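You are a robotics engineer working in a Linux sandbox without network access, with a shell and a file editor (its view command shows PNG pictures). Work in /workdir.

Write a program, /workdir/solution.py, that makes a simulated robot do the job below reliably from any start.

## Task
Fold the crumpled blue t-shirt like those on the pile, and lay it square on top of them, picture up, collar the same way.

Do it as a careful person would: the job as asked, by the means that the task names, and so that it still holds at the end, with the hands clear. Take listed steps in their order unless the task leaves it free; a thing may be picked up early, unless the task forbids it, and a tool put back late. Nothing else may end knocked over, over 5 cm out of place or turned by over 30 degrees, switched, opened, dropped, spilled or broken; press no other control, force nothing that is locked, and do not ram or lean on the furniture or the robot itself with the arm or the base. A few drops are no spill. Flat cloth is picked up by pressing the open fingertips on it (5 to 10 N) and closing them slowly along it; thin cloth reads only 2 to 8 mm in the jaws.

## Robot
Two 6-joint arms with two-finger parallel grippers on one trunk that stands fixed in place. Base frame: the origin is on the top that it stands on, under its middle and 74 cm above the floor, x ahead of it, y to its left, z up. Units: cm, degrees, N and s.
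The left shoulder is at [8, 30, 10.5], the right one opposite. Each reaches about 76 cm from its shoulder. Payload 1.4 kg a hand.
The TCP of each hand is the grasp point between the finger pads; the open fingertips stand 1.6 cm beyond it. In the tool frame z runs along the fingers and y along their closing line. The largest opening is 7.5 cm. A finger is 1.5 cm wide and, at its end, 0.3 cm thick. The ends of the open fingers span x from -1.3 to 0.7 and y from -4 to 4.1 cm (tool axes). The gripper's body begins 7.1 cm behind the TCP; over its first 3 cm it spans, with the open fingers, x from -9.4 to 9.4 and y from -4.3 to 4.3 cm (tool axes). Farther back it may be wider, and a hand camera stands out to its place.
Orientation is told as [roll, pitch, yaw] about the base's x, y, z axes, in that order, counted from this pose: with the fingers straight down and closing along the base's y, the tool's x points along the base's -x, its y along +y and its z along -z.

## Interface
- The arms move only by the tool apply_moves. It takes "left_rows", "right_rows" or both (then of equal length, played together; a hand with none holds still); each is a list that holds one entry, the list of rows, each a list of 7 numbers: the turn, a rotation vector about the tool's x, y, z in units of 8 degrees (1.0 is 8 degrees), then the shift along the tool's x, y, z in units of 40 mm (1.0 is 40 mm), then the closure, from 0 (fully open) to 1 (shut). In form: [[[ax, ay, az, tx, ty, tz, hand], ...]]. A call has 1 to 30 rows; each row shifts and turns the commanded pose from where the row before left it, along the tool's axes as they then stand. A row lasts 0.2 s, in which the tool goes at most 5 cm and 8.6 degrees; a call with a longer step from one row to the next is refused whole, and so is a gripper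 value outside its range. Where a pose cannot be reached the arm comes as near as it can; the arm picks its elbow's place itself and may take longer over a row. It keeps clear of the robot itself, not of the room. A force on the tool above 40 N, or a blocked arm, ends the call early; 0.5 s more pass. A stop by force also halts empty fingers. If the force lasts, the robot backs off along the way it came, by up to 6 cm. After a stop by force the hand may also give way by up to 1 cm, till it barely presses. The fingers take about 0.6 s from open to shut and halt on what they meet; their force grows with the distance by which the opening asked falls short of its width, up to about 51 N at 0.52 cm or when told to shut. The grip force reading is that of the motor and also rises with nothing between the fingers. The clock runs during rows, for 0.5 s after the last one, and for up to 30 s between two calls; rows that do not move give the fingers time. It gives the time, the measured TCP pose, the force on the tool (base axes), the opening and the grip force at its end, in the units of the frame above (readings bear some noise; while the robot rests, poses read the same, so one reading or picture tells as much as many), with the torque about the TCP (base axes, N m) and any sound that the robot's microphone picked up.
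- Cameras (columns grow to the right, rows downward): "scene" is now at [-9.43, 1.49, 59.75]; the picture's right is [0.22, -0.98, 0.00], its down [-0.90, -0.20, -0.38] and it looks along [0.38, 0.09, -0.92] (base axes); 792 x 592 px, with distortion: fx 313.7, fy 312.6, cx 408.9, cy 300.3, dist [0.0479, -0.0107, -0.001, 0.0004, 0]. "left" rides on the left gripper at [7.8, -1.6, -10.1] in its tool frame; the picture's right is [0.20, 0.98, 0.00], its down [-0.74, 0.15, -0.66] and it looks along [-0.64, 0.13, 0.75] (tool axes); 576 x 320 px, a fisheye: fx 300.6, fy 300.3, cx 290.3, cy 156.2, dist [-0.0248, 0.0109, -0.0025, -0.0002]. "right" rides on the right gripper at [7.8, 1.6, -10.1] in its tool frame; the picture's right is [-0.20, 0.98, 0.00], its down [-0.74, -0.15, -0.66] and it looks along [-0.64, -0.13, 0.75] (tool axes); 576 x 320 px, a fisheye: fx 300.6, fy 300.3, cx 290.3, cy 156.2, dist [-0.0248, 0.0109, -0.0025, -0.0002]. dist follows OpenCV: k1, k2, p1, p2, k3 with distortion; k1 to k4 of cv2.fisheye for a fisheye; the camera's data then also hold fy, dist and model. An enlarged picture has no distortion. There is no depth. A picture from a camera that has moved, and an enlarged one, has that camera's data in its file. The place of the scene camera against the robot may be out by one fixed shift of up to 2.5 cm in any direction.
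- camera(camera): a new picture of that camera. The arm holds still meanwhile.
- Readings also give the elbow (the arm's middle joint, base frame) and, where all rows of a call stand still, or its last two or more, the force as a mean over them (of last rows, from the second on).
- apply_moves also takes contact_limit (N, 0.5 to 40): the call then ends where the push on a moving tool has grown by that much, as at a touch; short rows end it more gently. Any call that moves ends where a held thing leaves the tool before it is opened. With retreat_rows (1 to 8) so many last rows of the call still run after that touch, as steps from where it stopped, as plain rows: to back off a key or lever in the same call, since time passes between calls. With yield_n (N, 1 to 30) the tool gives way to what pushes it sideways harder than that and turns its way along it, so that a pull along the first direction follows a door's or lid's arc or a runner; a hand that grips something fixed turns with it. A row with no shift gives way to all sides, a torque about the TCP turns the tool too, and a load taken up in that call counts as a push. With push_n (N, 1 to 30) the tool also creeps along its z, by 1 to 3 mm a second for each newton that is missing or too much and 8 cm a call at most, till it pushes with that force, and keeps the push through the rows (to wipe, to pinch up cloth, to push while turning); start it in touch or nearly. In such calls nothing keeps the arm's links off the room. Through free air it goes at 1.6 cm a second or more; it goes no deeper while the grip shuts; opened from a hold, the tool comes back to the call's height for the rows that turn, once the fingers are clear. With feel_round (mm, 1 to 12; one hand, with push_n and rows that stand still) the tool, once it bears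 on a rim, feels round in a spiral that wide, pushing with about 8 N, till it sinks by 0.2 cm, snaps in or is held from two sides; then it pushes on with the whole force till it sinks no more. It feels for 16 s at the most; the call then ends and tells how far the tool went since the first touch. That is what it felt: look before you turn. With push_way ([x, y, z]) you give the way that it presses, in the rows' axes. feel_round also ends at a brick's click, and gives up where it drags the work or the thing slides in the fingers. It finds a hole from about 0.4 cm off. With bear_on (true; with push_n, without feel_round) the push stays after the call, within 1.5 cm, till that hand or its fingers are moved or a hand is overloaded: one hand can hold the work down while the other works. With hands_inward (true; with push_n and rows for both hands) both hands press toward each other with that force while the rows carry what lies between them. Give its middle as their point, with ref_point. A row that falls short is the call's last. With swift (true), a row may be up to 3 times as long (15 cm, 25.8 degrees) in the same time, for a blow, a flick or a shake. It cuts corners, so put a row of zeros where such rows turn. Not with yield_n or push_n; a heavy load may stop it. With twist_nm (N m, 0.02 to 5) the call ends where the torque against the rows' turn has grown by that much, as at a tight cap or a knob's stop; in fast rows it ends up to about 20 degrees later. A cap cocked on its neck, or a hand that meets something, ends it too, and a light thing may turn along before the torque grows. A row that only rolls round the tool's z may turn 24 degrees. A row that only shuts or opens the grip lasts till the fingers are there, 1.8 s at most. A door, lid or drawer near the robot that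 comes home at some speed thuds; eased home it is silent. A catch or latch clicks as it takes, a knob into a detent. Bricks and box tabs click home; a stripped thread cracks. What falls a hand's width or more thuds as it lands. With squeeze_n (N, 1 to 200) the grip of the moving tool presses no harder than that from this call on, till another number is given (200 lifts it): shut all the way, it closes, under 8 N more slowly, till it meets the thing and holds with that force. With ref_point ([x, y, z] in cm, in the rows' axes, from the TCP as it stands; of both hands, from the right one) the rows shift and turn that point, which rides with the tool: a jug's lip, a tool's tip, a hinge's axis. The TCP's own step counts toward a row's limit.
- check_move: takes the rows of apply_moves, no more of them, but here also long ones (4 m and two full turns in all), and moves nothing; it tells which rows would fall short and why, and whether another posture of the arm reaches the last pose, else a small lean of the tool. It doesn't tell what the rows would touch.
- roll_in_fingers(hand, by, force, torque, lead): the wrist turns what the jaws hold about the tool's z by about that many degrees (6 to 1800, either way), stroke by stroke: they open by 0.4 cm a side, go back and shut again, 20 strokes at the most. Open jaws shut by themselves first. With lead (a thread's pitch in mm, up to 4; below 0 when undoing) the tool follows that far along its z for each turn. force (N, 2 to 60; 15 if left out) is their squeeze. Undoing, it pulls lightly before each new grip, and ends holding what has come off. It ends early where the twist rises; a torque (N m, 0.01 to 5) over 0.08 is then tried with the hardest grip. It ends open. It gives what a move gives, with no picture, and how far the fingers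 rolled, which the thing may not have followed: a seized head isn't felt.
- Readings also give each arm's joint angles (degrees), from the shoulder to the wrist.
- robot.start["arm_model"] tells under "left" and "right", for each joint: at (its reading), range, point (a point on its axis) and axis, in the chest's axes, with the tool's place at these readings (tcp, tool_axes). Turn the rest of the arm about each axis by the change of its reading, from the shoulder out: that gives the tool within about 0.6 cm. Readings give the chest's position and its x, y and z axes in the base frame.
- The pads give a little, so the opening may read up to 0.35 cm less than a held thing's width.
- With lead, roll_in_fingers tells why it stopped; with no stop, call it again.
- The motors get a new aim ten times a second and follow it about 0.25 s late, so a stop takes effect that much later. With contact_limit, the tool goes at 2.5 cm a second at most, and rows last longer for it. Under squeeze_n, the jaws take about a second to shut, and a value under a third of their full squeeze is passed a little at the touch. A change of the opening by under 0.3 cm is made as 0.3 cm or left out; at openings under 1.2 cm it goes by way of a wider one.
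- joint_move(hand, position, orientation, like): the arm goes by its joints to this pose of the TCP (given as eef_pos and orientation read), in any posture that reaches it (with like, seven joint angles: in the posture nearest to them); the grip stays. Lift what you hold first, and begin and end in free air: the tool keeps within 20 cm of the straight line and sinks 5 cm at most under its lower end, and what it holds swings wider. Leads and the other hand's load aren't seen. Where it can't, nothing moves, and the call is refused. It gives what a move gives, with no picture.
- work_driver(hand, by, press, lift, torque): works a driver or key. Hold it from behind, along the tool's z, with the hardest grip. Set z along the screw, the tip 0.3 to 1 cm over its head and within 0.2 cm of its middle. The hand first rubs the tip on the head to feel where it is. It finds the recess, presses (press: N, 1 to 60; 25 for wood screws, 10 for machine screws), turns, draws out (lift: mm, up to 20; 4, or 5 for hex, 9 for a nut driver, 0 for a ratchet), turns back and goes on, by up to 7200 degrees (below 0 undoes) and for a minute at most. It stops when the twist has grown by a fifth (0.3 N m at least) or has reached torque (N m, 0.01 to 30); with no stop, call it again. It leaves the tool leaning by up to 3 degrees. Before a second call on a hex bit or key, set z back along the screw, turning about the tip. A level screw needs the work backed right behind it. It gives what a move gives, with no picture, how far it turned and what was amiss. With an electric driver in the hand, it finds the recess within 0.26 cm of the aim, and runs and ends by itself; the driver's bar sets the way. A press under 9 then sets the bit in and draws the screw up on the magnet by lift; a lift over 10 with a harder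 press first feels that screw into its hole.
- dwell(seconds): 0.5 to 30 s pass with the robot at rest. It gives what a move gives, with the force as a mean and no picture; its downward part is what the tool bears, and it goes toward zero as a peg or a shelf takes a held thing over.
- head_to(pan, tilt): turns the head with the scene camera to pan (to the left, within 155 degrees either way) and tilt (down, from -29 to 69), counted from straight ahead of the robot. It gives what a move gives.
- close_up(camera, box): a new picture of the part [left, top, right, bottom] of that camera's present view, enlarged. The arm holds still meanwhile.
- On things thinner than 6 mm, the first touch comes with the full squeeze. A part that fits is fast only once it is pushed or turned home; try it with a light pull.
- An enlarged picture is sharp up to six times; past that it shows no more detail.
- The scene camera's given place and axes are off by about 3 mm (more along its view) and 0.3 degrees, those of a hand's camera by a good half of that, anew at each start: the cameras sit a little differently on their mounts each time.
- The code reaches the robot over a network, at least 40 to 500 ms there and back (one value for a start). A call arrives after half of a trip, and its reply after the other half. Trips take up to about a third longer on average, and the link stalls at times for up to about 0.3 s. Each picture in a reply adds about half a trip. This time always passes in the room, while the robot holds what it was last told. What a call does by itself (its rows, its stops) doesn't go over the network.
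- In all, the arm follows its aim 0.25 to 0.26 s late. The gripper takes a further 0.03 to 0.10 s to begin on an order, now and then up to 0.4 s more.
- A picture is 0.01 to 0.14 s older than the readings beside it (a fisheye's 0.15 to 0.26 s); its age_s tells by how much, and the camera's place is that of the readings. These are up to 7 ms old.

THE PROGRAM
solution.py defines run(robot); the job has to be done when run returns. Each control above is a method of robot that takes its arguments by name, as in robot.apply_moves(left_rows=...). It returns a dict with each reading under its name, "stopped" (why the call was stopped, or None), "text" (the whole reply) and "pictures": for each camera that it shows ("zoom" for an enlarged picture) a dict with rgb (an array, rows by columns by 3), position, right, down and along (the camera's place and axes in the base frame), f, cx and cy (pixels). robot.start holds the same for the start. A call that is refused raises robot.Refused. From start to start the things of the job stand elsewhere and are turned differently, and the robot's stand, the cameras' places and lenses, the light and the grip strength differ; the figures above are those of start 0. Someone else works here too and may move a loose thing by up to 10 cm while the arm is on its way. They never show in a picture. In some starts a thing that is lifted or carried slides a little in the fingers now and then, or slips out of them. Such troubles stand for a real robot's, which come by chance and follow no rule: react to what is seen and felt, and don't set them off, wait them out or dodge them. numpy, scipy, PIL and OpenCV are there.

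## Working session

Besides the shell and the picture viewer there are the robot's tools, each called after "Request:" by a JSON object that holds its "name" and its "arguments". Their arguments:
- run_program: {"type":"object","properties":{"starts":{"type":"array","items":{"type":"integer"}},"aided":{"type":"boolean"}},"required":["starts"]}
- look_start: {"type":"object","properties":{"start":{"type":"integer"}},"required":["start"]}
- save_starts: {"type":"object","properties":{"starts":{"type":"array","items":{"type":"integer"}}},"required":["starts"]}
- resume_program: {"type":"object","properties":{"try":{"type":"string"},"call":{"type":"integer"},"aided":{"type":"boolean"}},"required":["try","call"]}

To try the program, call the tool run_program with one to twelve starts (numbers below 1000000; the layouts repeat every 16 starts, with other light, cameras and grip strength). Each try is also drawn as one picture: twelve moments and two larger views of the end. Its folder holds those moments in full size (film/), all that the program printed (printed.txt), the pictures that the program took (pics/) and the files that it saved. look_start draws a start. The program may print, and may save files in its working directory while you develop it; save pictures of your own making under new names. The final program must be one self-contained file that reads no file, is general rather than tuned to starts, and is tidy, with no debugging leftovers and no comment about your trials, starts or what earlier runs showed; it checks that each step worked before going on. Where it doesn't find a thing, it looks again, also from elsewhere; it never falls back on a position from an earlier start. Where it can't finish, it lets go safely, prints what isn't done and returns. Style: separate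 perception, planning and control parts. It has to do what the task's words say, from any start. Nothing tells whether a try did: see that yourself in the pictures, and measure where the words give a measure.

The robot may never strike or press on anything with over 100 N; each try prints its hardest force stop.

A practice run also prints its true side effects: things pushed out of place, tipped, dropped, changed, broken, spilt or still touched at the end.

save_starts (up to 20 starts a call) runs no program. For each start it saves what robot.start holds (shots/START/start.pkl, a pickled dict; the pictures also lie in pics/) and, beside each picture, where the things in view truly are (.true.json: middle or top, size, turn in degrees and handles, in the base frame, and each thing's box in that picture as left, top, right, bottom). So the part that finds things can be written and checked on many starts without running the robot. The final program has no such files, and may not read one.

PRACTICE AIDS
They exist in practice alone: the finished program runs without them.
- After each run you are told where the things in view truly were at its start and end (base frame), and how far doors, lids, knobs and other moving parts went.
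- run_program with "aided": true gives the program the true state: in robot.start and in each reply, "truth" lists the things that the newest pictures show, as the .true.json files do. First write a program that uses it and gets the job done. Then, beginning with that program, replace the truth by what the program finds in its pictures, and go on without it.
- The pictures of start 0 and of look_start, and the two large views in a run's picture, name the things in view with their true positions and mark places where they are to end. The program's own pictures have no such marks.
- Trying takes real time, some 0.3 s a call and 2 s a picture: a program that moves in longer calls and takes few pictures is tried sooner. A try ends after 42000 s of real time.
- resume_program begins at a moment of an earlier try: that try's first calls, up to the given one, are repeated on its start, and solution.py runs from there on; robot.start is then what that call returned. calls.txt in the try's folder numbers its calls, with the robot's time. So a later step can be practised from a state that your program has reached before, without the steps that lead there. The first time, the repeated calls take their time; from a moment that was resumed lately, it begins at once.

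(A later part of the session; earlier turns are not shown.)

```bash
cd /workdir; cat src/d_motion.py
```

```text
# ======================================================================
# Planning: arm motion
# ======================================================================

CLEARANCES = 1.4, 2.4, 3.6
SLACK = 14.0, 20.0, 20.0
TIP = 1.6


def tool_axes(attitude):
    """Tool axes for (yaw, lean, tilt): the fingers lean toward the heading yaw, and tilt to its left."""
    (c, cl, ct), (s, sl, st) = (f(np.radians(np.moveaxis(attitude, -1, 0))) for f in (np.cos, np.sin))
    ahead, y, up = np.stack([c, s, 0 * c], -1), np.stack([-s * ct, c * ct, st], -1), np.stack([s * st, -c * st, ct], -1)
    cl, sl = cl[..., None], sl[..., None]
    return np.stack([-ahead * cl - up * sl, y, ahead * sl - up * cl], -1)


def shortfall(values, least):
    return np.maximum(0, least - values) ** 2


class ArmModel:
    """Closed-form kinematics of one arm, and balls that cover its links."""

    HAND = np.array([[0.3, 4.3, 1.6, 0.6], [0.3, -4.3, 1.6, 0.6], [-0.6, 6.5, -6.5, 1.1], [-0.6, -6.5, -6.5, 1.1],
                     [-8.7, 5.2, -6.2, 1.4], [-8.7, -5.2, -6.2, 1.4], [-4.2, 7.8, -11.7, 1.0], [-4.2, -7.8, -11.7, 1.0],
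                     [-4.4, 0.0, -9.0, 3.8], [-5.0, 0.0, -18.5, 5.6], [8.5, 2.2, -11.5, 1.7], [3.8, 0.7, -13.0, 1.2]])
    RADII = np.r_[HAND[:, 3], 4.3, 3.5, 4.0, 5.0, 6.0]
    ELBOW = 15
    MAST = (([-0.4, 0.0, 0.0], [-1.6, 0.0, 3.2], 6.0), ([1.6, 0.0, 7.0], [-19.0, 0.0, 56.5], 1.8))

    def __init__(self, start, side):
        model = start["arm_model"][side]
        chest = np.array(start["chest position"])
        point = np.array(model["point"]) + chest
        tcp, axes = np.array(model["tcp"]) + chest, np.array(model["tool_axes"]).T
        self.base = point[0, :2]
        self.shoulder = np.array([norm(point[1, :2] - self.base), point[1, 2]])
        self.upper, self.fore = norm(point[3] - point[1]), norm(point[4] - point[3])
        wrist = point[6] + axes[:, 2] * ((point[5] - point[6]) @ axes[:, 2])
        self.wrist, self.neck = axes.T @ (wrist - tcp), norm(wrist - point[4])
        fore = point[4] - point[3]
        at = model["at"]
        self.crank = np.degrees(np.arctan2(fore[2], norm(fore[:2]))) + at[1] + at[3]
        self.limits = np.array(model["range"])[[1, 3, 4, 5, 6]]
        self.hand = np.vstack([self.HAND[:, :3] * [1, -np.sign(self.base[1]), 1], self.wrist])

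    def solve(self, pose):
        """Returns the margins to the joints' limits (degrees) and the balls' centres."""
        p, axes = pose[..., :3], tool_axes(pose[..., 3:6])
        hand = p[..., None, :] + np.einsum("...ij,kj->...ki", axes, self.hand - [0, 0, TIP])
        flat = hand[..., -1, :2] - self.base
        r = norm(flat) + 1e-9
        out = np.concatenate([flat / r[..., None], 0 * r[..., None]], -1)
        up = np.array([0.0, 0.0, 1.0])
        across = np.cross(up, out)
        z = axes[..., 2]
        pitch = np.arctan2((z * out).sum(-1), -z[..., 2])
        sway = np.degrees(np.arcsin(np.clip((z * across).sum(-1), -1, 1)))
        axis5 = out * np.cos(pitch)[..., None] + up * np.sin(pitch)[..., None]
        roll = np.degrees(np.arctan2((axes[..., 1] * axis5).sum(-1), -(axes[..., 0] * axis5).sum(-1)))
        dr = r - self.neck * np.sin(pitch) - self.shoulder[0]
        dz = hand[..., -1, 2] + self.neck * np.cos(pitch) - self.shoulder[1]
        d = np.hypot(dr, dz)
        rise = np.arctan2(dz, dr) + np.arccos(
            np.clip((d * d + self.upper ** 2 - self.fore ** 2) / (2 * d * self.upper), -1, 1))
        er, ez = self.upper * np.cos(rise), self.upper * np.sin(rise)
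        q2 = 90 - np.degrees(rise)
        q3 = self.crank - q2 - np.degrees(np.arctan2(dz - ez, dr - er))
        q = np.stack([q2, q3, 180 - np.degrees(pitch) - q2 - q3, 90 + sway, roll], -1)
        reach = np.stack([8 * (self.upper + self.fore - d), 2 * (r - 4), 62 - np.abs(sway)], -1)
        margins = np.concatenate([q - self.limits[:, 0], self.limits[:, 1] - q, reach], -1)

        def place(a, b):
            return np.r_[self.base, 0] + out * (a + self.shoulder[0])[..., None] + up * (b + self.shoulder[1])[..., None]

        joint4, elbow = place(dr, dz), place(er, ez)
        links = [joint4, (2 * joint4 + elbow) / 3, (joint4 + 2 * elbow) / 3, elbow, place(er / 2, ez / 2)]
        return margins, np.concatenate([hand[..., :-1, :], np.stack(links, -2)], -2)

    def trouble(self, margins, balls, room, clearance):
        """Zero for a pose that is well within reach and clear of the mast, the room and the arm itself."""
        hand, radii = balls[..., :len(self.HAND), :], self.HAND[:, 3]
        foot, up = np.r_[self.base, 0.0], np.array([0.0, 0.0, 1.0])
        gaps = [segment_distance(balls, np.array(a), np.array(b)) - r - self.RADII for a, b, r in self.MAST]
        gaps += [segment_distance(hand, f, f + 8 * up) - 4.2 - radii for f in (foot, foot * [1, -1, 1])]
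        gaps += [segment_distance(hand, foot + self.shoulder[1] * up, balls[..., self.ELBOW, None, :]) - 6.0 - radii,
                 hand[..., 2:, 2] - room.floor(hand[..., 2:, :2]) - radii[2:] + 0.7,
                 room.wall_distance(balls[..., :2]) - self.RADII]
        return shortfall(margins / 3, 1.5).sum(-1) + shortfall(np.concatenate(gaps, -1), clearance).sum(-1)


class MotionPlanner:
    """Turns way points into rows. A pose is the fingertips' x, y, z, and yaw, lean, tilt and grip; the attitude gives way."""

    SPACING = np.array([3.0, 3.0, 3.0, 12.0, 12.0, 12.0, 1.0])

    def __init__(self, start, room):
        self.models, self.room = {side: ArmModel(start, side) for side in SIDES}, room

    def azimuth(self, side, xy):
        return float(heading(np.asarray(xy[:2]) - self.models[side].base))

    def trouble(self, poses, clearance=CLEARANCES[0]):
        """The trouble of poses of one hand or of both, given by side."""
        solved = {side: self.models[side].solve(pose) for side, pose in poses.items()}
        total = sum(self.models[side].trouble(*solved[side], self.room, clearance) for side in poses)
        if len(poses) == 2:
            left, right = (solved[side][1] for side in SIDES)
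            square = (left ** 2).sum(-1)[..., :, None] + (right ** 2).sum(-1)[..., None, :] - 2 * left @ right.swapaxes(-1, -2)
            gaps = np.sqrt(np.maximum(square, 0)) - ArmModel.RADII[:, None] - ArmModel.RADII
            total = total + shortfall(gaps, clearance + 1.2).sum((-1, -2))
        return total

    def knots(self, poses, ways):
        """Both hands' wished poses at close steps, as an array of step, side and pose."""
        count = len(next(iter(ways.values())))
        table = [[poses[side] for side in SIDES]]
        for k in range(count):
            table.append([[old if side not in ways or ways[side][k][i] is None else ways[side][k][i] for i, old in enumerate(pose)]
                          for side, pose in zip(SIDES, table[-1])])
        table = np.array(table, float)
        counts = np.ceil(norm(np.diff(table, axis=0) / self.SPACING).max(1) + 1e-6).astype(int)
        return np.concatenate([table[:1]] + [np.linspace(a, b, n + 1)[1:] for a, b, n in zip(table, table[1:], counts)])

    def relax(self, wished, moving, clearance, slack=SLACK):
        """Bends the attitudes of the moving hands as little as will avoid trouble. Returns the poses and their cost."""
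        low = wished[1:, moving, 2] - self.room.floor(wished[1:, moving, :2]) < 2.9
        weight = np.ones(low.shape + (3,)) / np.square(slack)
        weight[..., 2] *= 1 + 60 * low
        weight[-1] *= 6
        probes = np.vstack([np.zeros(3 * len(moving)), 0.05 * np.eye(3 * len(moving))]).reshape(-1, 1, len(moving), 3)

        def cost(flat):
            bend = flat.reshape(weight.shape)
            poses = np.repeat(wished[None, 1:], len(probes), 0)
            poses[:, :, moving, 3:6] += bend + probes
            trouble = 60 * self.trouble({side: poses[:, :, k] for k, side in enumerate(SIDES)}, clearance)
            jerk = np.diff(bend, axis=0, prepend=0)
            slope = (trouble[1:] - trouble[0]).T.reshape(bend.shape) / 0.05 + 2 * weight * bend - 0.04 * np.diff(jerk, axis=0, append=0)
            return trouble[0].sum() + (weight * bend ** 2).sum() + 0.02 * (jerk ** 2).sum(), slope.ravel()

        outward = np.radians(heading(wished[1:, moving, :2] - [self.models[SIDES[k]].base for k in moving]) - wished[1:, moving, 3])
        guesses = [0 * weight, np.stack([0 * outward, 45 * np.cos(outward), 45 * np.sin(outward)], -1) - wished[1:, moving, 3:6] * [0, 1, 1]]
        best = None
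        for guess in guesses:
            if best is None or best.fun > 8 * len(wished):
                result = optimize.minimize(cost, guess.ravel(), jac=True, method="L-BFGS-B", options={"maxiter": 120, "ftol": 1e-5})
                best = result if best is None or result.fun < best.fun else best
        poses = wished.copy()
        poses[1:, moving, 3:6] += best.x.reshape(weight.shape)
        return poses, best.fun

    def settle(self, poses, goals, clearance):
        """The poses nearest to these goals that are free of trouble."""
        wished = self.knots(poses, {side: [point] for side, point in goals.items()})[-1]
        settled = self.relax(np.array([wished] * 4), [k for k, side in enumerate(SIDES) if side in goals], clearance)[0][-1]
        return {side: settled[k] for k, side in enumerate(SIDES) if side in goals}

    def plan(self, poses, ways, speed, clearance, slack=SLACK):
        """One pose per row for each hand that has way points (in which None keeps a value)."""
        moving = [k for k, side in enumerate(SIDES) if side in ways]
        path, _ = self.relax(self.knots(poses, ways), moving, clearance, slack)
        axes = tool_axes(path[..., 3:6])
        turns = np.degrees(np.arccos(np.clip(((axes[1:] * axes[:-1]).sum((-1, -2)) - 1) / 2, -1, 1)))
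        steps = np.abs(np.diff(path, axis=0))
        clock = np.r_[0, np.cumsum(np.max([norm(steps[..., :3]) / (0.2 * speed), turns / 7.8, steps[..., 6] / 0.3], (0, 2)) + 1e-6)]
        count = int(np.ceil(clock[-1]))
        pace = np.r_[0.3, 0.7, np.ones(count - 2), 0.7, 0.3] if count > 2 else np.ones(count)
        times = np.cumsum(pace) / pace.sum() * clock[-1]
        return {SIDES[k]: np.stack([np.interp(times, clock, column) for column in path[:, k].T], 1) for k in moving}
```

```bash
cd /workdir; cat src/d_steps.py
```

```text
# ======================================================================
# Planning: where to take the cloth and how to lay it
# ======================================================================

class CreasePlanner:
    """Chooses grasps and the way points of each laying. It moves nothing."""

    TUCK_ATTITUDES = {True: {"left": (-197, 0, 8), "right": (-10, 0, -20)}, False: {"left": (-180, 0, -10), "right": (15, 0, 10)}}

    def __init__(self, motion):
        self.motion, self.room, self.failed = motion, motion.room, []

    def crowding(self, points, margin, gap):
        """How badly cloth at these places would hang over the table's edge or lie on the pile."""
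        return (shortfall(self.room.table.margin(points), margin) + shortfall(self.room.pile.distance(points), gap)).sum(-1)

    def grasp(self, side, xy, yaw, turn=180.0):
        """The cost and the grasp at xy that is easiest with this yaw, or with it turned by multiples of turn."""
        azimuth = self.motion.azimuth(side, xy)
        yaws = azimuth + wrap(yaw + turn * np.arange(round(360 / turn)) - azimuth)
        poses = np.array([[*xy, self.room.floor(xy), a, lean, 0, 1] for a in yaws for lean in (0, -20, 20, 40)])
        costs = self.motion.trouble({side: poses}) + ((poses[:, 3] - azimuth) / 120) ** 2 + np.abs(poses[:, 4]) / 200
        return costs.min() + shortfall(self.room.table.margin(xy), 2.5), (xy, poses[costs.argmin(), 3:6])

    def best_grasp(self, side, sight, merit, depth=2.6):
        """The grasp behind the point of the outline that has the most merit, is in reach and has not just failed."""
        merit = np.where(sight.free, merit, -np.inf)
        for _ in range(40):
            index = merit.argmax()
            xy = sight.inside(index, depth)
            cost, grasp = self.grasp(side, xy, heading(xy - sight.outline.points[index]))
            if cost < 1.5 and np.isfinite(merit[index]) and all(norm(xy - place) > 2 for place in self.failed):
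                return grasp
            merit[norm(sight.outline.points - sight.outline.points[index]) < 1.5] = -np.inf
        raise Setback(f"no edge of the shirt is in reach of the {side} hand")

    def loose_end(self, sight, laid_out):
        """A hand and its grasp on the end of a sleeve, if possible. The red side belongs in the right hand."""
        offsets = sight.outline.points - sight.centre
        if laid_out:
            side = "right" if sight.print.stripes else "left"
            return side, self.best_grasp(side, sight, offsets @ unit(150))
        stitched = ndimage.uniform_filter1d(np.minimum(sight.outline.stitch, 0.06), 44, mode="wrap")
        return "right", self.best_grasp("right", sight, stitched + 0.0008 * norm(offsets))

    def tail(self, side, sight, held):
        """The grasp on the end that is farthest from the held place; where the print shows, on the collar's side."""
        offsets = sight.outline.points - held
        merit = norm(offsets)
        if len(sight.print.stripes) > 2:
            merit = merit + 0.6 * offsets @ unit(sight.print.up) * (merit > merit.max() - 8)
        return self.best_grasp(side, sight, merit)

    def apex(self, sight, ends):
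        """After a laying by two ends: one of them, and the corner of the lower edge that is farthest from it."""
        points, line = sight.outline.points, ends["left"] - ends["right"]
        depth = (points - ends["right"]) @ unit(heading(line) - 90)
        lower = np.minimum(depth - 0.7 * depth[sight.free].max(), 0)
        merits = {side: norm(points - ends[side]) + 0.5 * depth + 4 * lower + sight.outline.bend(2.0) / 30 for side in SIDES}
        keeper = max(SIDES, key=lambda side: merits[side][sight.free].max())
        offsets, outward = points - ends[keeper], (ends[keeper] - ends[OTHER[keeper]]) / norm(line)
        return {keeper: self.best_grasp(keeper, sight, offsets @ outward - 0.5 * norm(offsets)),
                OTHER[keeper]: self.best_grasp(OTHER[keeper], sight, merits[keeper])}

    def hem_grasps(self, hem):
        """Both hands' grasps on the hem's corners; None where they are out of reach."""
        along = (hem[1] - hem[0]) / norm(hem[1] - hem[0])
        inward = turn2(90) @ along
        right, left = sorted([hem[0] + 2.5 * along + 2.3 * inward, hem[1] - 2.5 * along + 2.3 * inward], key=lambda xy: xy[1])
        normal = heading(left - right) - 90
        options = {"right": self.grasp("right", right, normal + 25, 360), "left": self.grasp("left", left, normal - 25, 360)}
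        return None if max(cost for cost, _ in options.values()) > 1.5 else {side: option[1] for side, option in options.items()}

    @staticmethod
    def pair(stations, span, attitudes):
        """Way points for two hands so far apart, from stations (middle, z, heading from the right hand to the left)."""
        return {side: [goal(middle + sign * span / 2 * unit(line), z, np.add(attitudes[side], [line, 0, 0])) for middle, z, line in stations]
                for side, sign in (("left", 1), ("right", -1))}

    def trail(self, side, xy):
        """One hand lets the shirt hang, and then draws it out across the table."""
        sign = 1 if side == "right" else -1
        marks = np.array([[9, 19 * sign], [0, -21 * sign]])
        lane = min((np.array(shift, float) for shift in itertools.product(range(19, 26), range(0, 5))),
                   key=lambda shift: self.crowding(shift + marks, 4, 1) + ((shift - [24, 0]) ** 2) @ [0.05, 0.1])
        way = [goal(lane + [dx, sign * y], z, (sign * 60, 30, 0))
               for dx, y, z in ((0, 8, 38.5), (0, 18.5, 51.5), (0, 18.5, 43.5), (-1, -15.5, 6.5), (-1, -19.5, 2.1))]
        return {side: [goal(xy, 13.5)] + way[:2]}, {side: way[2:]}

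    def lane(self):
        """Where along y the hem of a hanging shirt has the most room in front of the robot."""
        return min(np.arange(-6.0, 8.0, 0.5), key=lambda y: self.crowding(np.array([[30.5, y - 16], [30.5, y + 16]]), 6, 4) + y * y / 20)

    def hang(self, places):
        """Both hands lift the shirt clear of the table."""
        span, middle = norm(places["left"] - places["right"]), (places["left"] + places["right"]) / 2
        line = 90 + wrap(heading(places["left"] - places["right"]) - 90)
        return self.pair([(middle, 12.5, line), (np.array([37.5, self.lane()]), 41, 90)], span, {"left": (-115, 20, 0), "right": (-65, 20, 0)})

    def show_tail(self, span):
        """Lays the lower part of a hanging shirt flat, and gathers the rest behind it."""
        y, attitudes = self.lane(), {"left": (-115, 10, 0), "right": (-65, 10, 0)}
        return [self.pair([(np.array([x, y]), z, 90)], min(span, most), attitudes)
                for x, z, most in ((37.5, 38, 50), (14.3, 14.5, 38), (12.8, 8, 33), (14, 2.5, 31))]

    def spread(self, places):
        """Lets the shirt hang by its hem, turns it, and lays it flat with the collar to the left."""
        span, middle = norm(places["left"] - places["right"]), (places["left"] + places["right"]) / 2
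        line = 90 + wrap(heading(places["left"] - places["right"]) - 90)
        marks = np.array([[6.8, 2], [6.8, 41], [16, 41]])
        corner = min((np.array(xy, float) for xy in itertools.product(range(13, 19), range(-25, -15))),
                     key=lambda xy: self.crowding(xy + marks, 5, 1) + ((xy - [16, -19]) ** 2).sum() / 10)
        end, attitudes = corner + [HALF_WIDTH, 1.0], {"left": (-115, 0, 0), "right": (-65, 0, 0)}
        hang = self.pair([(middle, 16.5, line), (np.array([32, 4]), 47, 70), (end + [0, 42], 47, 0)], span, attitudes)
        lay = self.pair([(end + [0, 42], 43, 0), (end + [0, 3], 4.6, 0), (end, 1.8, 0)], span, attitudes)
        return hang, lay

    def fold_grasps(self, line, first):
        """The grasps on the two ends of a fold line: the right hand at the hem, the left one at the shoulder."""
        up = heading(line[1] - line[0])
        options = {side: self.grasp(side, xy, up + self.TUCK_ATTITUDES[first][side][0], 360) for side, xy in zip(("right", "left"), line)}
        return None if max(cost for cost, _ in options.values()) > 3.5 else {side: option[1] for side, option in options.items()}

    def strip_place(self, span, width):
        """Where the first fold of a strip has the most room: its middle and its heading."""
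        bases = np.array([model.base for model in self.motion.models.values()])

        def cost(place):
            hem, up = np.array(place[:2]), place[2]
            marks = hem + np.array([[width, 0], [width, 40], [width - 3, 42], [0, 2], [0, 39]]) @ turn2(up - 90).T
            cramped = shortfall(norm(marks[3:, None] - bases), 14).sum() + shortfall(marks[3:, 0], 12).sum()
            return self.crowding(marks[:3], 0.3, 1) + cramped + (hem[0] - 16) ** 2 / 12 + (up - 90) ** 2 / 60

        *hem, up = min(itertools.product(np.arange(10, 20, 0.5), np.arange(-24, -10, 0.5), (84, 87, 90, 93)), key=cost)
        return hem + (HEM_INSET + span / 2) * unit(up), up

    def tuck(self, places, width, first):
        """Lifts a fold line in over the shirt till its side hangs, and lays it outward so that the side ends up underneath."""
        span, middle = norm(places["left"] - places["right"]), (places["left"] + places["right"]) / 2
        line = heading(places["left"] - places["right"])
        edge, up = self.strip_place(span, width) if first else (middle, line)
        inward, attitudes = unit(up + (-90 if first else 90)), self.TUCK_ATTITUDES[first]
        stations = [(edge + s * inward, z, up) for s, z in (P["tuck1"] if first else P["tuck2"])]
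        halfway = 0.6 * middle + 0.4 * stations[0][0], 0.6 * stations[0][1], line
        return self.pair([halfway, stations[0]], span, attitudes), self.pair(stations[1:], span + P["tstretch"], attitudes)

    @staticmethod
    def waist_grasps(strip):
        """Both hands' grasps on the line along which a strip is folded in half."""
        across = (strip.width / 2 - P["inset"]) * unit(strip.up - 90)
        return {"right": (strip.waist - across, (strip.up - 90, P["rlean"], 0)), "left": (strip.waist + across, (strip.up - 90, P["llean"], 0))}

    def halve(self, places, length):
        """Lifts a strip by its waist and rolls it over its hem, which stays on the table, till the lower half lies underneath."""
        span, middle = norm(places["left"] - places["right"]), (places["left"] + places["right"]) / 2
        line = heading(places["left"] - places["right"])
        ways = [self.pair([(middle + s * unit(line + 90), z, line)], span + P["stretch"], {"left": (0, P["llean"], tilt), "right": (0, P["rlean"], tilt)})
                for s, z, tilt in np.multiply(P["roll"], (length / 2 + P["waist"]) / 20.7)]
        return {side: [way[side][0] for way in ways] for side in SIDES}

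    @staticmethod
    def clamp_attitude(side, up, slant):
        """A hand at a shoulder of a packet, with the fingers slanted toward its middle and closing in that direction."""
        return (up - 180 + P["splay"][side] if side == "left" else up - P["splay"][side]), P["clean"][side], -slant

    def clamps(self, packet):
        """Where the fingertips are to hold all layers of a packet, near the corners of its open end."""
        corner = packet.size / 2 - P["bite"]
        return {side: (packet.centre + turn2(packet.up - 90) @ (corner * [sign, 1]), self.clamp_attitude(side, packet.up, P["slant"][side]))
                for side, sign in (("left", 1), ("right", -1))}

    def stack(self, packet):
        """Lifts a packet by its open end, and lays it on the pile from the fold on."""
        pile, corner = self.room.pile, packet.size / 2 - P["bite"] + [P["widen"], 0]
        up, drop = packet.up + wrap(pile.up - packet.up), packet.size[1] - P["bite"][1]

        def station(centre, up, s, z, slants):
            return {side: goal(centre + turn2(up - 90) @ [sign * corner[0], corner[1] + s], z, self.clamp_attitude(side, up, slant))
                    for side, sign, slant in zip(SIDES, (1, -1), slants)}

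        lift = [station(packet.centre, packet.up, -3, 10, P["hang"]), station(packet.centre, packet.up, -8, drop + 5.5, P["hang"])]
        carry = [station(pile.centre, up, 3.5 - drop, pile.height + drop + 2, P["hang"])]
        lay = [station(pile.centre, up, s, pile.height + z, P["lay"]) for s, z in ((5 - drop, drop - 2), (-3.5, 5.5), (0, P["low"]))]
        return [{side: [stop[side] for stop in part] for side in SIDES} for part in (lift, carry, lay)]
```

```bash
cd /workdir; cat src/e_control.py
```

```text
# ======================================================================
# Control: arms and camera
# ======================================================================

OPENING = 7.5


def goal(xy=(None, None), z=None, attitude=(None, None, None), width=None):
    return xy[0], xy[1], z, *attitude, None if width is None else 1 - width / OPENING


class Setback(Exception):
    """A step did not work as planned."""


class Hands:
    """Moves the arms along planned paths and keeps track of their commanded poses."""

    def __init__(self, robot, planner):
        self.robot, self.planner, self.reading, self.pose = robot, planner, robot.start, {}
        self.astray = True
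        for side in SIDES:
            self.adopt_reading(side, 1 - self.width(side) / OPENING)

    def position(self, side):
        return self.reading[side + "_eef_pos"] + self.rotation(side).apply([0, 0, -TIP])

    def lag(self, side):
        return self.pose[side][:3] - self.position(side)

    def rotation(self, side):
        return Rotation.from_euler("xyz", self.reading[side + "_orientation"], degrees=True)

    def width(self, side):
        return self.reading[side + "_gripper_width"]

    def holds(self, side):
        return 0.08 < self.width(side) < 2.5 and self.pose[side][6] > 0.95

    def confirm(self, sides=SIDES):
        for side in sides:
            if not self.holds(side):
                raise Setback(f"the {side} hand holds nothing")

    def adopt_reading(self, side, grip):
        yaw, tilt, lean = self.rotation(side).as_euler("ZXY", degrees=True)
        azimuth = self.planner.azimuth(side, self.position(side))
        self.pose[side] = np.r_[self.position(side), azimuth + wrap(yaw - azimuth), -lean, tilt, np.clip(grip, 0, 1)]

    def rows(self, side, path):
        """The rows that lead from the commanded pose through these poses."""
        poses = np.vstack([self.pose[side], path])
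        axes = tool_axes(poses[:, 3:6])
        back = axes[:-1].swapaxes(1, 2)
        turns = Rotation.from_matrix(back @ axes[1:]).as_rotvec(degrees=True) / 8
        shifts = np.einsum("kij,kj->ki", back, np.diff(poses[:, :3] - TIP * axes[:, :, 2], axis=0)) / 4
        return [np.column_stack([turns, shifts, np.clip(poses[1:, 6], 0, 1)]).tolist()]

    def play(self, paths):
        """Runs one pose per row, and goes on after a row that fell only a little short."""
        done, count = 0, len(next(iter(paths.values())))
        while done < count:
            part = {side: path[done:done + 30] for side, path in paths.items()}
            try:
                self.reading = self.robot.apply_moves(**{side + "_rows": self.rows(side, path) for side, path in part.items()})
            except self.robot.Refused as refusal:
                raise Setback(f"a move was refused: {refusal}")
            short = np.array(re.findall(r"row (\d+): [^;]*; short by ([\d.]+) cm and ([\d.]+) deg", self.reading["text"]), float).reshape(-1, 3)
            done += int(short[:, 0].min(initial=min(30, count - done)))
            self.pose.update({side: np.array(path[done - 1]) for side, path in paths.items()})
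            trace(self)  # DEV
            self.astray = self.astray or len(short) > 0 or bool(self.reading["stopped"])
            if self.reading["stopped"] or (short[:, 1:] > [0.8, 5.0]).any():
                for side in paths:
                    self.adopt_reading(side, self.pose[side][6])
                raise Setback(self.reading["stopped"] or "a pose was out of reach")

    def reachable(self, paths):
        count = len(next(iter(paths.values())))
        picks = np.linspace(0, count - 1, min(count, 30)).round().astype(int)
        reply = self.robot.check_move(**{side + "_rows": self.rows(side, path[picks]) for side, path in paths.items()})
        if "fall short" in reply["text"]: log("   CHECK", reply["text"])  # DEV
        return "fall short" not in reply["text"]

    def move(self, ways, speed=22.0, rest=0, slack=SLACK):
        """Plans a move through the way points, with more clearance where the robot would refuse it, and runs it."""
        for clearance in CLEARANCES:
            paths = self.planner.plan(self.pose, ways, speed, clearance, slack)
            audit(self, paths)  # DEV
            if self.reachable(paths):
                break
        self.play({side: np.vstack([path] + [path[-1:]] * rest) for side, path in paths.items()})

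    def steadied(self, ways):
        """The way points, shifted against the present lag of the hands."""
        lags = {side: np.clip(self.lag(side), -2, 2) for side in ways}
        return {side: [(*(point[:3] + lags[side]), *point[3:]) for point in way] for side, way in ways.items()}

    def pinch(self, grasps, width):
        """Presses the open fingertips on the cloth at side -> (xy, attitude) and closes them along it. Empty hands try harder."""
        for effort in range(3):
            self.press_and_close({side: goal(xy, self.planner.room.floor(xy) - 0.55 - 0.5 * effort - 0.013 * norm(xy - self.planner.models[side].base),
                                             attitude, min(width + 0.8 * effort, 7.2)) for side, (xy, attitude) in grasps.items()}, 3.4 if effort else 9.5)
            grasps = {side: grasp for side, grasp in grasps.items() if not self.holds(side)}
            if not grasps:
                return
        raise Setback("the fingers caught no cloth")

    def press_and_close(self, goals, height):
        for clearance in CLEARANCES:
            pressed = self.planner.settle(self.pose, goals, clearance)
            self.move({side: [pose + [0, 0, rise, 0, 0, 0, 0] for rise in (height, 3.4)] for side, pose in pressed.items()})
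            turning = int(max(norm(pose[3:6] - self.pose[side][3:6]) for side, pose in pressed.items()) / 6)
            paths = {side: np.tile(pose, (10, 1)) for side, pose in pressed.items()}
            for side, path in paths.items():
                path[:, :2] += 0.6 * np.clip(self.lag(side)[:2], -0.8, 0.8)
                path[:, 2] += 1.6, 0.7, 0.2, 0.1, 0, -0.1, 0, -0.1, 0, 0.1
                path[3:9, 6], path[9, 6] = np.linspace(path[0, 6], 1, 6), 1
                paths[side] = np.vstack([np.linspace(self.pose[side], path[0], turning + 2)[1:-1], path])
            if self.reachable(paths):
                break
        self.play(paths)

    @staticmethod
    def on_lower_tip(tip, attitude, width):
        """The pose at which the lower fingertip of a slanted hand is at this place."""
        closing = tool_axes(np.asarray(attitude, float))[:, 1]
        return np.r_[tip + closing * np.sign(closing[2]) * width / 2, attitude, 1 - width / OPENING]

    def clamp(self, bites):
        """Scoops up an edge with the lower finger of each slanted hand, till the tips meet at side -> (xy, attitude)."""
        def pose(side, behind, rise=0.0):
            xy, attitude = bites[side]
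            tip = raised(xy - behind * unit(attitude[0] - 90), rise - 0.45 - 0.013 * norm(xy - self.planner.models[side].base))
            return self.on_lower_tip(tip, attitude, min(6.5, 1.1 * behind / np.cos(np.radians(attitude[2]))))

        self.move({side: [pose(side, 6.0, rise) for rise in (9.5, 3.0)] for side in SIDES})
        steps = [(6.0, 1.2), (6.0, 0.3)] + [(behind, 0.0) for behind in np.arange(5.7, 0.5, -0.7)] + [(0.3, 0.2), (0.0, 0.3), (0.0, 0.3)]
        paths = {side: np.array([pose(side, *step) for step in steps]) for side in SIDES}
        self.play({side: np.vstack([np.linspace(self.pose[side], path[0], 4)[1:-1], path]) for side, path in paths.items()})

    def unclamp(self):
        """Opens the slanted hands and draws their lower fingers out from under the cloth."""
        self.play({side: np.array([self.on_lower_tip(pose[:3] + raised(behind * unit(pose[3] + 90), rise), pose[3:6], width)
                                   for behind, rise, width in P["unclamp"]]) for side, pose in self.pose.items()})

    def stretch(self, most):
        """Moves the hands apart in steps till the cloth between them is taut, or they are so far apart."""
        while True:
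            span = self.pose["left"][:3] - self.pose["right"][:3]
            step, before = min(3.0, most - norm(span)), norm(self.position("left") - self.position("right"))
            if step < 1.5:
                return
            shift = np.r_[span / norm(span) * step / 4, np.zeros(4)]
            self.play({"left": self.pose["left"] + [shift, 2 * shift], "right": self.pose["right"] - [shift, 2 * shift]})
            after = norm(self.position("left") - self.position("right"))
            if norm(span) + step - after > 3.0 and after - before < 0.6 * step:
                self.play({"left": self.pose["left"] - [shift], "right": self.pose["right"] + [shift]})
                return

    def release(self, sides=SIDES, width=3.5):
        self.play({side: np.array([[*self.pose[side][:2], self.pose[side][2] + 0.15 * k, *self.pose[side][3:6], min(self.pose[side][6], 1 - opening / OPENING)]
                                   for k, opening in enumerate((width / 2, width, width))]) for side in sides})

    def park(self, sides=SIDES):
        """Takes the open hands up and out of the camera's view. After a cut-off move, their commanded poses are set anew."""
        self.move({side: [goal(z=max(self.pose[side][2], self.planner.room.floor(self.pose[side][:2]) + 9.5), width=4.0),
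                          goal(self.planner.models[side].base * [1, 0.97] + [19.5, 0], 20.5, (0, 20, 0))] for side in sides})
        if self.astray:
            for side in sides:
                axes = tool_axes(self.pose[side][3:6])
                self.reading = self.robot.joint_move(hand=side, position=(self.pose[side][:3] - TIP * axes[:, 2]).tolist(),
                                                     orientation=Rotation.from_matrix(axes * [-1, 1, -1]).as_euler("xyz", degrees=True).tolist())
                trace(self)  # DEV
            self.astray = len(sides) < len(SIDES)


class Eye:
    """Takes enlarged pictures with the head's camera and corrects the camera's place."""

    def __init__(self, robot):
        self.robot, self.shift, self.wide = robot, np.zeros(3), None

    def aim(self, pan, tilt):
        self.robot.head_to(pan=pan, tilt=tilt)
        self.wide = self.robot.camera(camera="scene")["pictures"]["scene"]

    def shoot(self, low, high):
        """A picture of the part of the table between these corners."""
        corners = raised(np.array(list(itertools.product(*zip(low, high)))), 0.0)
        pixels = project({key: np.asarray(value) for key, value in self.wide.items()}, corners - self.shift)
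        limit = np.array(self.wide["rgb"].shape[1::-1]) - 1
        box = np.r_[np.clip(pixels.min(0) - 8, 0, limit - 40), np.clip(pixels.max(0) + 8, 40, limit)]
        picture = self.robot.close_up(camera="scene", box=[int(v) for v in box])["pictures"]["zoom"]
        picture = {key: np.asarray(value) for key, value in picture.items()}
        return dict(picture, position=picture["position"] + self.shift)

    def calibrate(self):
        shift = camera_shift(self.shoot((-2, -30), (14, 30)))
        if shift is not None:
            self.shift = self.shift + shift
        return shift is not None
```

```bash
cd /workdir; cat src/g_job.py; cat dev/devtools.py dev/x.py dev/mk.sh
```

```text
# ======================================================================
# Control: the job
# ======================================================================

class Job:
    """Looks at the shirt, does the step that its state calls for, and looks again."""

    AREA = (0, -42), (88, 52)
    STRIP_WIDTH = 17.4
    FULL_TRAIL = 39.0

    def __init__(self, robot):
        self.eye, self.room = Eye(robot), Room()
        motion = MotionPlanner(robot.start, self.room)
        self.hands, self.steps = Hands(robot, motion), CreasePlanner(motion)
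        self.stage, self.ends, self.regrasps = "heap", None, 0

    def survey(self):
        """Finds the camera's true place, the table and the pile."""
        self.hands.park()
        for pan, tilt in ((0, 58), (8, 64), (-8, 54)):
            self.eye.aim(pan, tilt)
            if self.eye.calibrate():
                picture = self.eye.shoot(*self.AREA)
                self.room.table = Table(picture)
                self.room.pile = find_pile(TopView(picture, self.room.table, *self.AREA, 5, 0.0))
                if self.room.pile:
                    return True
        return False

    def look(self):
        table = self.room.table
        wide = TopView(self.eye.shoot(*self.AREA), table, *self.AREA, 5, 0.0)
        self.room.pile = find_pile(wide, self.room.pile) or self.room.pile
        patches = wide.patches(wide.cloth & ~self.room.pile.hides(wide.xy, 0.8), 60)
        if not patches:
            raise Setback("the shirt is not in view")
        low, high = wide.xy[patches[0]].min(0) - 3, wide.xy[patches[0]].max(0) + 3
        view = TopView(self.eye.shoot(low, high), table, low, high, 10, 0.4)
        patches = view.patches(view.cloth & ~self.room.pile.hides(view.xy, 0.8), 50)
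        if not patches:
            raise Setback("the shirt is not in view")
        sight = Sight(view, patches[0], self.room)
        keep(self, sight)  # DEV
        return sight

    def places(self):
        return {side: self.hands.pose[side][:2] for side in SIDES}

    def let_go(self, sides=SIDES):
        self.hands.release(sides)
        self.hands.park(sides)

    def take(self, grasps, width, thickest=2.5):
        try:
            self.hands.pinch(grasps, width)
            if max(self.hands.width(side) for side in grasps) > thickest:
                raise Setback("the fingers caught too many layers")
        except Setback:
            self.steps.failed += [xy for xy, _ in grasps.values()]
            raise
        self.steps.failed.clear()

    def draw_out(self, side, grasp):
        """Draws the shirt out by a loose end and takes the opposite end with the other hand; again, if it stays short."""
        mark(self, "loose", {side: grasp})  # DEV
        self.take({side: grasp}, 3.5, 2.5 if self.steps.failed or self.stage != "heap" else 0.62)
        self.stage, self.regrasps = "heap", 0
        for attempt in range(3):
            hang, lay = self.steps.trail(side, self.places()[side])
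            self.hands.move(hang, rest=3)
            self.hands.confirm([side])
            self.hands.move(lay, speed=18)
            self.hands.confirm([side])
            sight, held = self.look(), self.places()[side]
            grasp = self.steps.tail(OTHER[side], sight, held)
            mark(self, "tail", {OTHER[side]: grasp})  # DEV
            log("   trail", norm(sight.outline.points - held).max(), norm(grasp[0] - held))  # DEV
            self.take({OTHER[side]: grasp}, 3.2)
            if attempt == 2 or norm(sight.outline.points - held).max() > self.FULL_TRAIL:
                break
            self.let_go([side])
            side = OTHER[side]
        self.hang_out()

    def hang_out(self):
        """Lets the shirt hang between the hands and lays it so that its lower edge shows."""
        self.hands.move(self.steps.hang(self.places()), speed=20)
        self.hands.stretch(44.0)
        self.hands.confirm()
        ways = self.steps.show_tail(norm(self.places()["left"] - self.places()["right"]))
        self.hands.move({side: [way[side][0] for way in ways] for side in SIDES}, speed=16)
        ends = self.places()
        self.let_go()
        self.ends = ends

    def spread(self, grasps):
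        self.take(grasps, 3.2)
        self.stage = "heap"
        hang, lay = self.steps.spread({side: xy for side, (xy, _) in grasps.items()})
        self.hands.move(hang, speed=18, rest=3)
        self.hands.confirm()
        self.hands.move(lay, speed=15)
        self.stage = "laid out"
        self.let_go()

    def tuck(self, grasps, first):
        self.take(grasps, P["topen"])
        hang, lay = self.steps.tuck({side: xy for side, (xy, _) in grasps.items()}, self.STRIP_WIDTH, first)
        self.hands.move(hang, speed=14, rest=2)
        snap(self)  # DEV
        self.hands.confirm()
        self.hands.move(lay, speed=10)
        self.let_go()

    def halve(self, strip):
        grasps = self.steps.waist_grasps(strip)
        mark(self, "strip", grasps)  # DEV
        self.take(grasps, P["open"])
        way = self.steps.halve({side: xy for side, (xy, _) in grasps.items()}, strip.length)
        self.hands.move({side: way[side][:1] for side in SIDES}, speed=12, slack=P["slack"])
        snap(self)  # DEV
        self.hands.confirm()
        self.hands.move({side: way[side][1:] for side in SIDES}, speed=P["vroll"], slack=P["slack"])
        snap(self)  # DEV
        self.hands.release(width=P["release"])
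        away = -P["away"] * unit(strip.up)
        self.hands.move({side: [goal(xy + away, self.hands.pose[side][2] + 1)] for side, xy in self.places().items()}, speed=10)
        self.hands.park()

    def stack(self, packet):
        edges = self.steps.clamps(packet)
        mark(self, "packet", edges)  # DEV
        self.hands.clamp(edges)
        snap(self)  # DEV
        self.hands.confirm()
        lift, carry, lay = self.steps.stack(packet)
        self.hands.move(lift, speed=12, rest=2)
        snap(self)  # DEV
        self.hands.confirm()
        self.hands.move(carry, speed=P["vcarry"], rest=3)
        snap(self)  # DEV
        self.hands.confirm()
        self.hands.move(self.hands.steadied(lay), speed=P["vlay"], rest=2)
        snap(self)  # DEV
        self.hands.unclamp()
        self.hands.park()

    def look_at_pile(self):
        low, high = self.room.pile.centre - 22, self.room.pile.centre + 22
        self.eye.shoot(*self.AREA)  # DEV
        view = TopView(self.eye.shoot(low, high), self.room.table, low, high, 10, self.room.pile.height + FOLDED_HEIGHT)
        keep(self, None)  # DEV
        return view

    def advance(self):
        sight, ends, self.ends = self.look(), self.ends, None
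        figure = sight.print.whole and Figure(sight)
        strip = figure and figure.strip(self.STRIP_WIDTH)
        if strip:
            return self.halve(strip)
        packet = figure and figure.near is None and figure.packet(self.room.pile.size)
        if packet:
            self.stack(packet)
            mark(self, "done", {}, self.look_at_pile())  # DEV
            inspect(self)  # DEV
            return True
        line = figure and figure.fold_line()
        grasps = line and self.steps.fold_grasps(line, figure.near is None)
        if grasps:
            mark(self, "tuck", grasps)  # DEV
            return self.tuck(grasps, figure.near is None)
        hem = sight.hem()
        grasps = hem is not None and not self.steps.failed and self.steps.hem_grasps(hem)
        if grasps:
            mark(self, "hem", grasps)  # DEV
            return self.spread(grasps)
        if ends and self.regrasps < 2:
            self.regrasps += 1
            grasps = self.steps.apex(sight, ends)
            mark(self, "apex", grasps)  # DEV
            self.take(grasps, 3.2)
            return self.hang_out()
        return self.draw_out(*self.steps.loose_end(sight, self.stage == "laid out"))


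def run(robot):
    job = Job(robot)
    restore(job)  # DEV
    if not job.survey():
        print("Not done: the pile of folded shirts was not found.")
        return
    for _ in range(STEPS):
        try:
            if job.advance():
                return
        except Setback as setback:
            log("SETBACK", setback)  # DEV
            job.let_go()
        if enough(job): break  # DEV
    try: mark(job, "end", {}, job.look())  # DEV
    except Setback: pass  # DEV
import time, json, pickle
np.set_printoptions(precision=1, suppress=True, linewidth=220)
T0 = time.time()
def log(*a):
    with open("log.txt", "a") as f: print(*a, file=f)
def truth(h):
    t = h.reading.get('truth')
    if t:
        t = t['things'] if isinstance(t, dict) else t
        x = [x for x in t if x['name'] == 'blue t-shirt']
        if x: h.sh = x[0]
    return getattr(h, 'sh', None)
def trace(h):
    import traceback
    a = h.reading
    names = [f.name for f in traceback.extract_stack()[:-2] if f.filename.endswith('solution.py')][-2:]
    L = f"[{'>'.join(names)}] t={a['t']} w={time.time()-T0:.0f} " + (f"STOP {a['stopped']} " if a['stopped'] else "")
    for k in SIDES:
        L += f"| {k[0]} {h.position(k)} e{h.position(k) - h.pose[k][:3]} a{h.pose[k][3:6].round().astype(int)} F{a[k + '_force'][2]} w{a[k + '_gripper_width']} "
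    x = truth(h)
    if x: L += f"\n      H{x['own_corners'][:2]} S{x['own_corners'][2:]} N{x['neck']} open {x['lies_open']} top {x['top_z']}".replace(", ", ",")
    log(L)
    extra = [l for l in a["text"].split("\n") if not l.startswith(("t:", "left_", "right_", "chest", "head pan", "left joints allow", "right joints allow"))]
    if any(extra): log("   TEXT", extra, a.get("left_joint angles"), a.get("right_joint angles"))
    with open("states.txt", "a") as f: print(repr(str(a["t"])), ":", {k: h.pose[k].round(4).tolist() for k in SIDES}, ",", file=f)
def audit(h, paths):
    n = len(next(iter(paths.values())))
    tr = h.planner.trouble({k: paths.get(k, np.tile(h.pose[k], (n, 1))) for k in SIDES})
    if tr.max() > 0.6: log(f"   audit trouble {tr.max():.1f} at row {tr.argmax()} of {n}")
def restore(job):
    h = job.hands; st = globals().get("STATES", {})
    ts = [t for t in st if float(t) <= h.reading.get("t", 0) + 1e-6]
    if ts:
        t = max(ts, key=float)
        for k in SIDES:
            h.pose[k] = np.array(st[t][k])
            if globals().get("OLD_TCP"): h.pose[k][:3] += TIP * tool_axes(h.pose[k][3:6])[:, 2]
        log("state restored", t)
    if "OLD_PILE" in globals():
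        old = Pile.__new__(Pile); old.__dict__.update({k: np.array(v) if isinstance(v, list) else v for k, v in OLD_PILE.items()})
        real = find_pile
        globals()["find_pile"] = lambda view, known=None: real(view, known or old) or old
        init = Table.__init__
        def patched(self, picture): init(self, picture); self.edge = np.array(OLD_EDGE)
        Table.__init__ = patched
    shoot = job.eye.shoot
    def spy(low, high):
        job.last = getattr(job, 'last', [])[-1:] + [(shoot(low, high), low, high)]; return job.last[-1][0]
    job.eye.shoot = spy
COUNT = [0]
class Done(Exception): pass
run0 = run
def run(robot):
    try: run0(robot)
    except Done: pass
def keep(job, sight):
    job.sight = sight; COUNT[0] += 1
    pickle.dump(dict(pics=job.last, white=job.room.table.white, edge=job.room.table.edge, pile=vars(job.room.pile), truth=truth(job.hands), t=job.hands.reading['t'], ends=getattr(job, 'ends', None)), open(f"look{COUNT[0]:02d}.pkl", "wb"))
def mark(job, label, grasps, sight=None):
    log("==", COUNT[0], label, {k: (np.asarray(g[0]), np.asarray(g[1])) for k, g in grasps.items()}, "t", job.hands.reading['t'])
    if label in P.get("stop", ()): raise Done()
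    with open("marks.txt", "a") as f: print(json.dumps([COUNT[0], label, {k: [*map(float, g[0]), *map(float, g[1])] for k, g in grasps.items()}]), file=f)
def enough(job): return job.hands.reading['t'] - job.hands.robot.start.get('t', 0) > LIMIT

def snap(job):
    if P.get("snap", 1):
        xy = (job.hands.pose["left"][:2] + job.hands.pose["right"][:2]) / 2
        job.hands.robot.camera(camera="scene")
P = dict(vroll=10, away=4, roll=[(9, 16.8, 0), (2, 17.2, 0), (-4.5, 15.6, 0), (-10.5, 11, 0), (-14.5, 5.5, 0), (-17, 2.5, 0)], waist=-0.3, bite=np.array([2.8, 5.0]), splay=dict(left=45, right=32), clean=dict(left=0, right=5), slant=dict(left=28, right=28), hang=(15, 20), lay=(35, 40), low=1.3, widen=0.6, unclamp=[(0.2, 0, 1.5), (0.6, 0, 3), (1.5, 0, 4), (2.8, 0, 4), (4, 0.2, 4), (5, 0.8, 4)], near=6.8, far=8.0, slack=(14, 11, 24), topen=4.0, tstretch=0.8, tuck1=[(29, 33), (24, 21.5), (7.5, 4.5), (4, 2.0), (0.5, 1.2)], tuck2=[(14, 15.5), (6.5, 4.6), (3, 2.0), (-1.0, 1.2)], inset=2.2, rlean=42, llean=-10, open=7.0, vcarry=16, vlay=11, release=3.0, stretch=0.8, snap=0)

def inspect(job):
    h, pile = job.hands, job.room.pile
    u, v = pile.axes.T
    t = truth(h)
    if t: log("RESULT corners", ((np.array(t["corners"])[:, :2] - pile.centre) @ pile.axes).tolist(), "top", t["top_z"], t)
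    job.eye.shoot(pile.centre - 15, pile.centre + 15)
    if not P.get("inspect", 1): return
    try:
        h.move({"right": [goal(pile.centre - 19 * u - 4 * v, 9, (pile.up - 90, 35, 0), 7.5)]}); h.robot.camera(camera="right")
        h.move({"right": [goal(pile.centre - 22 * v - 6 * u, 12, (pile.up - 30, 25, 0))]}); h.robot.camera(camera="right")
        h.park(["right"])
        h.move({"left": [goal(pile.centre + 19 * v - 2 * u, 10, (pile.up - 175, 25, 0), 7.5)]}); h.robot.camera(camera="left")
        h.park(["left"])
    except Setback as e: log("inspect", e)
P.update(stop=("loose", "hem", "apex", "tuck"))
def snap(job):
    job.hands.robot.camera(camera="right"); job.hands.robot.camera(camera="left")
#!/bin/bash
# mk.sh limit [extra.py] [try]
cd /workdir/dev
{ cat ../src/a_head.py ../src/b_view.py ../src/c_shirt.py ../src/d_motion.py ../src/d_steps.py ../src/e_control.py ../src/g_job.py devtools.py; echo "STEPS = 40"; echo "LIMIT = $1"
if [ -n "$3" ]; then echo "STATES = {"; cat ../runs/$3/states.txt; echo "}"
python3 - <<PY
import pickle,numpy as np,glob
n="$3".split('_')[1]
f=sorted(glob.glob('../runs/$3/look01.pkl'))[0]
print("OLD_PILE =", {k:(v.tolist() if isinstance(v,np.ndarray) else float(v)) for k,v in pickle.load(open(f,'rb'))['pile'].items()})
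print("OLD_EDGE =", pickle.load(open(f,'rb'))['edge'].tolist())
PY
fi; if [ -n "$2" ]; then cat $2; fi; } > ../solution.py; python3 -m py_compile ../solution.py; date
```

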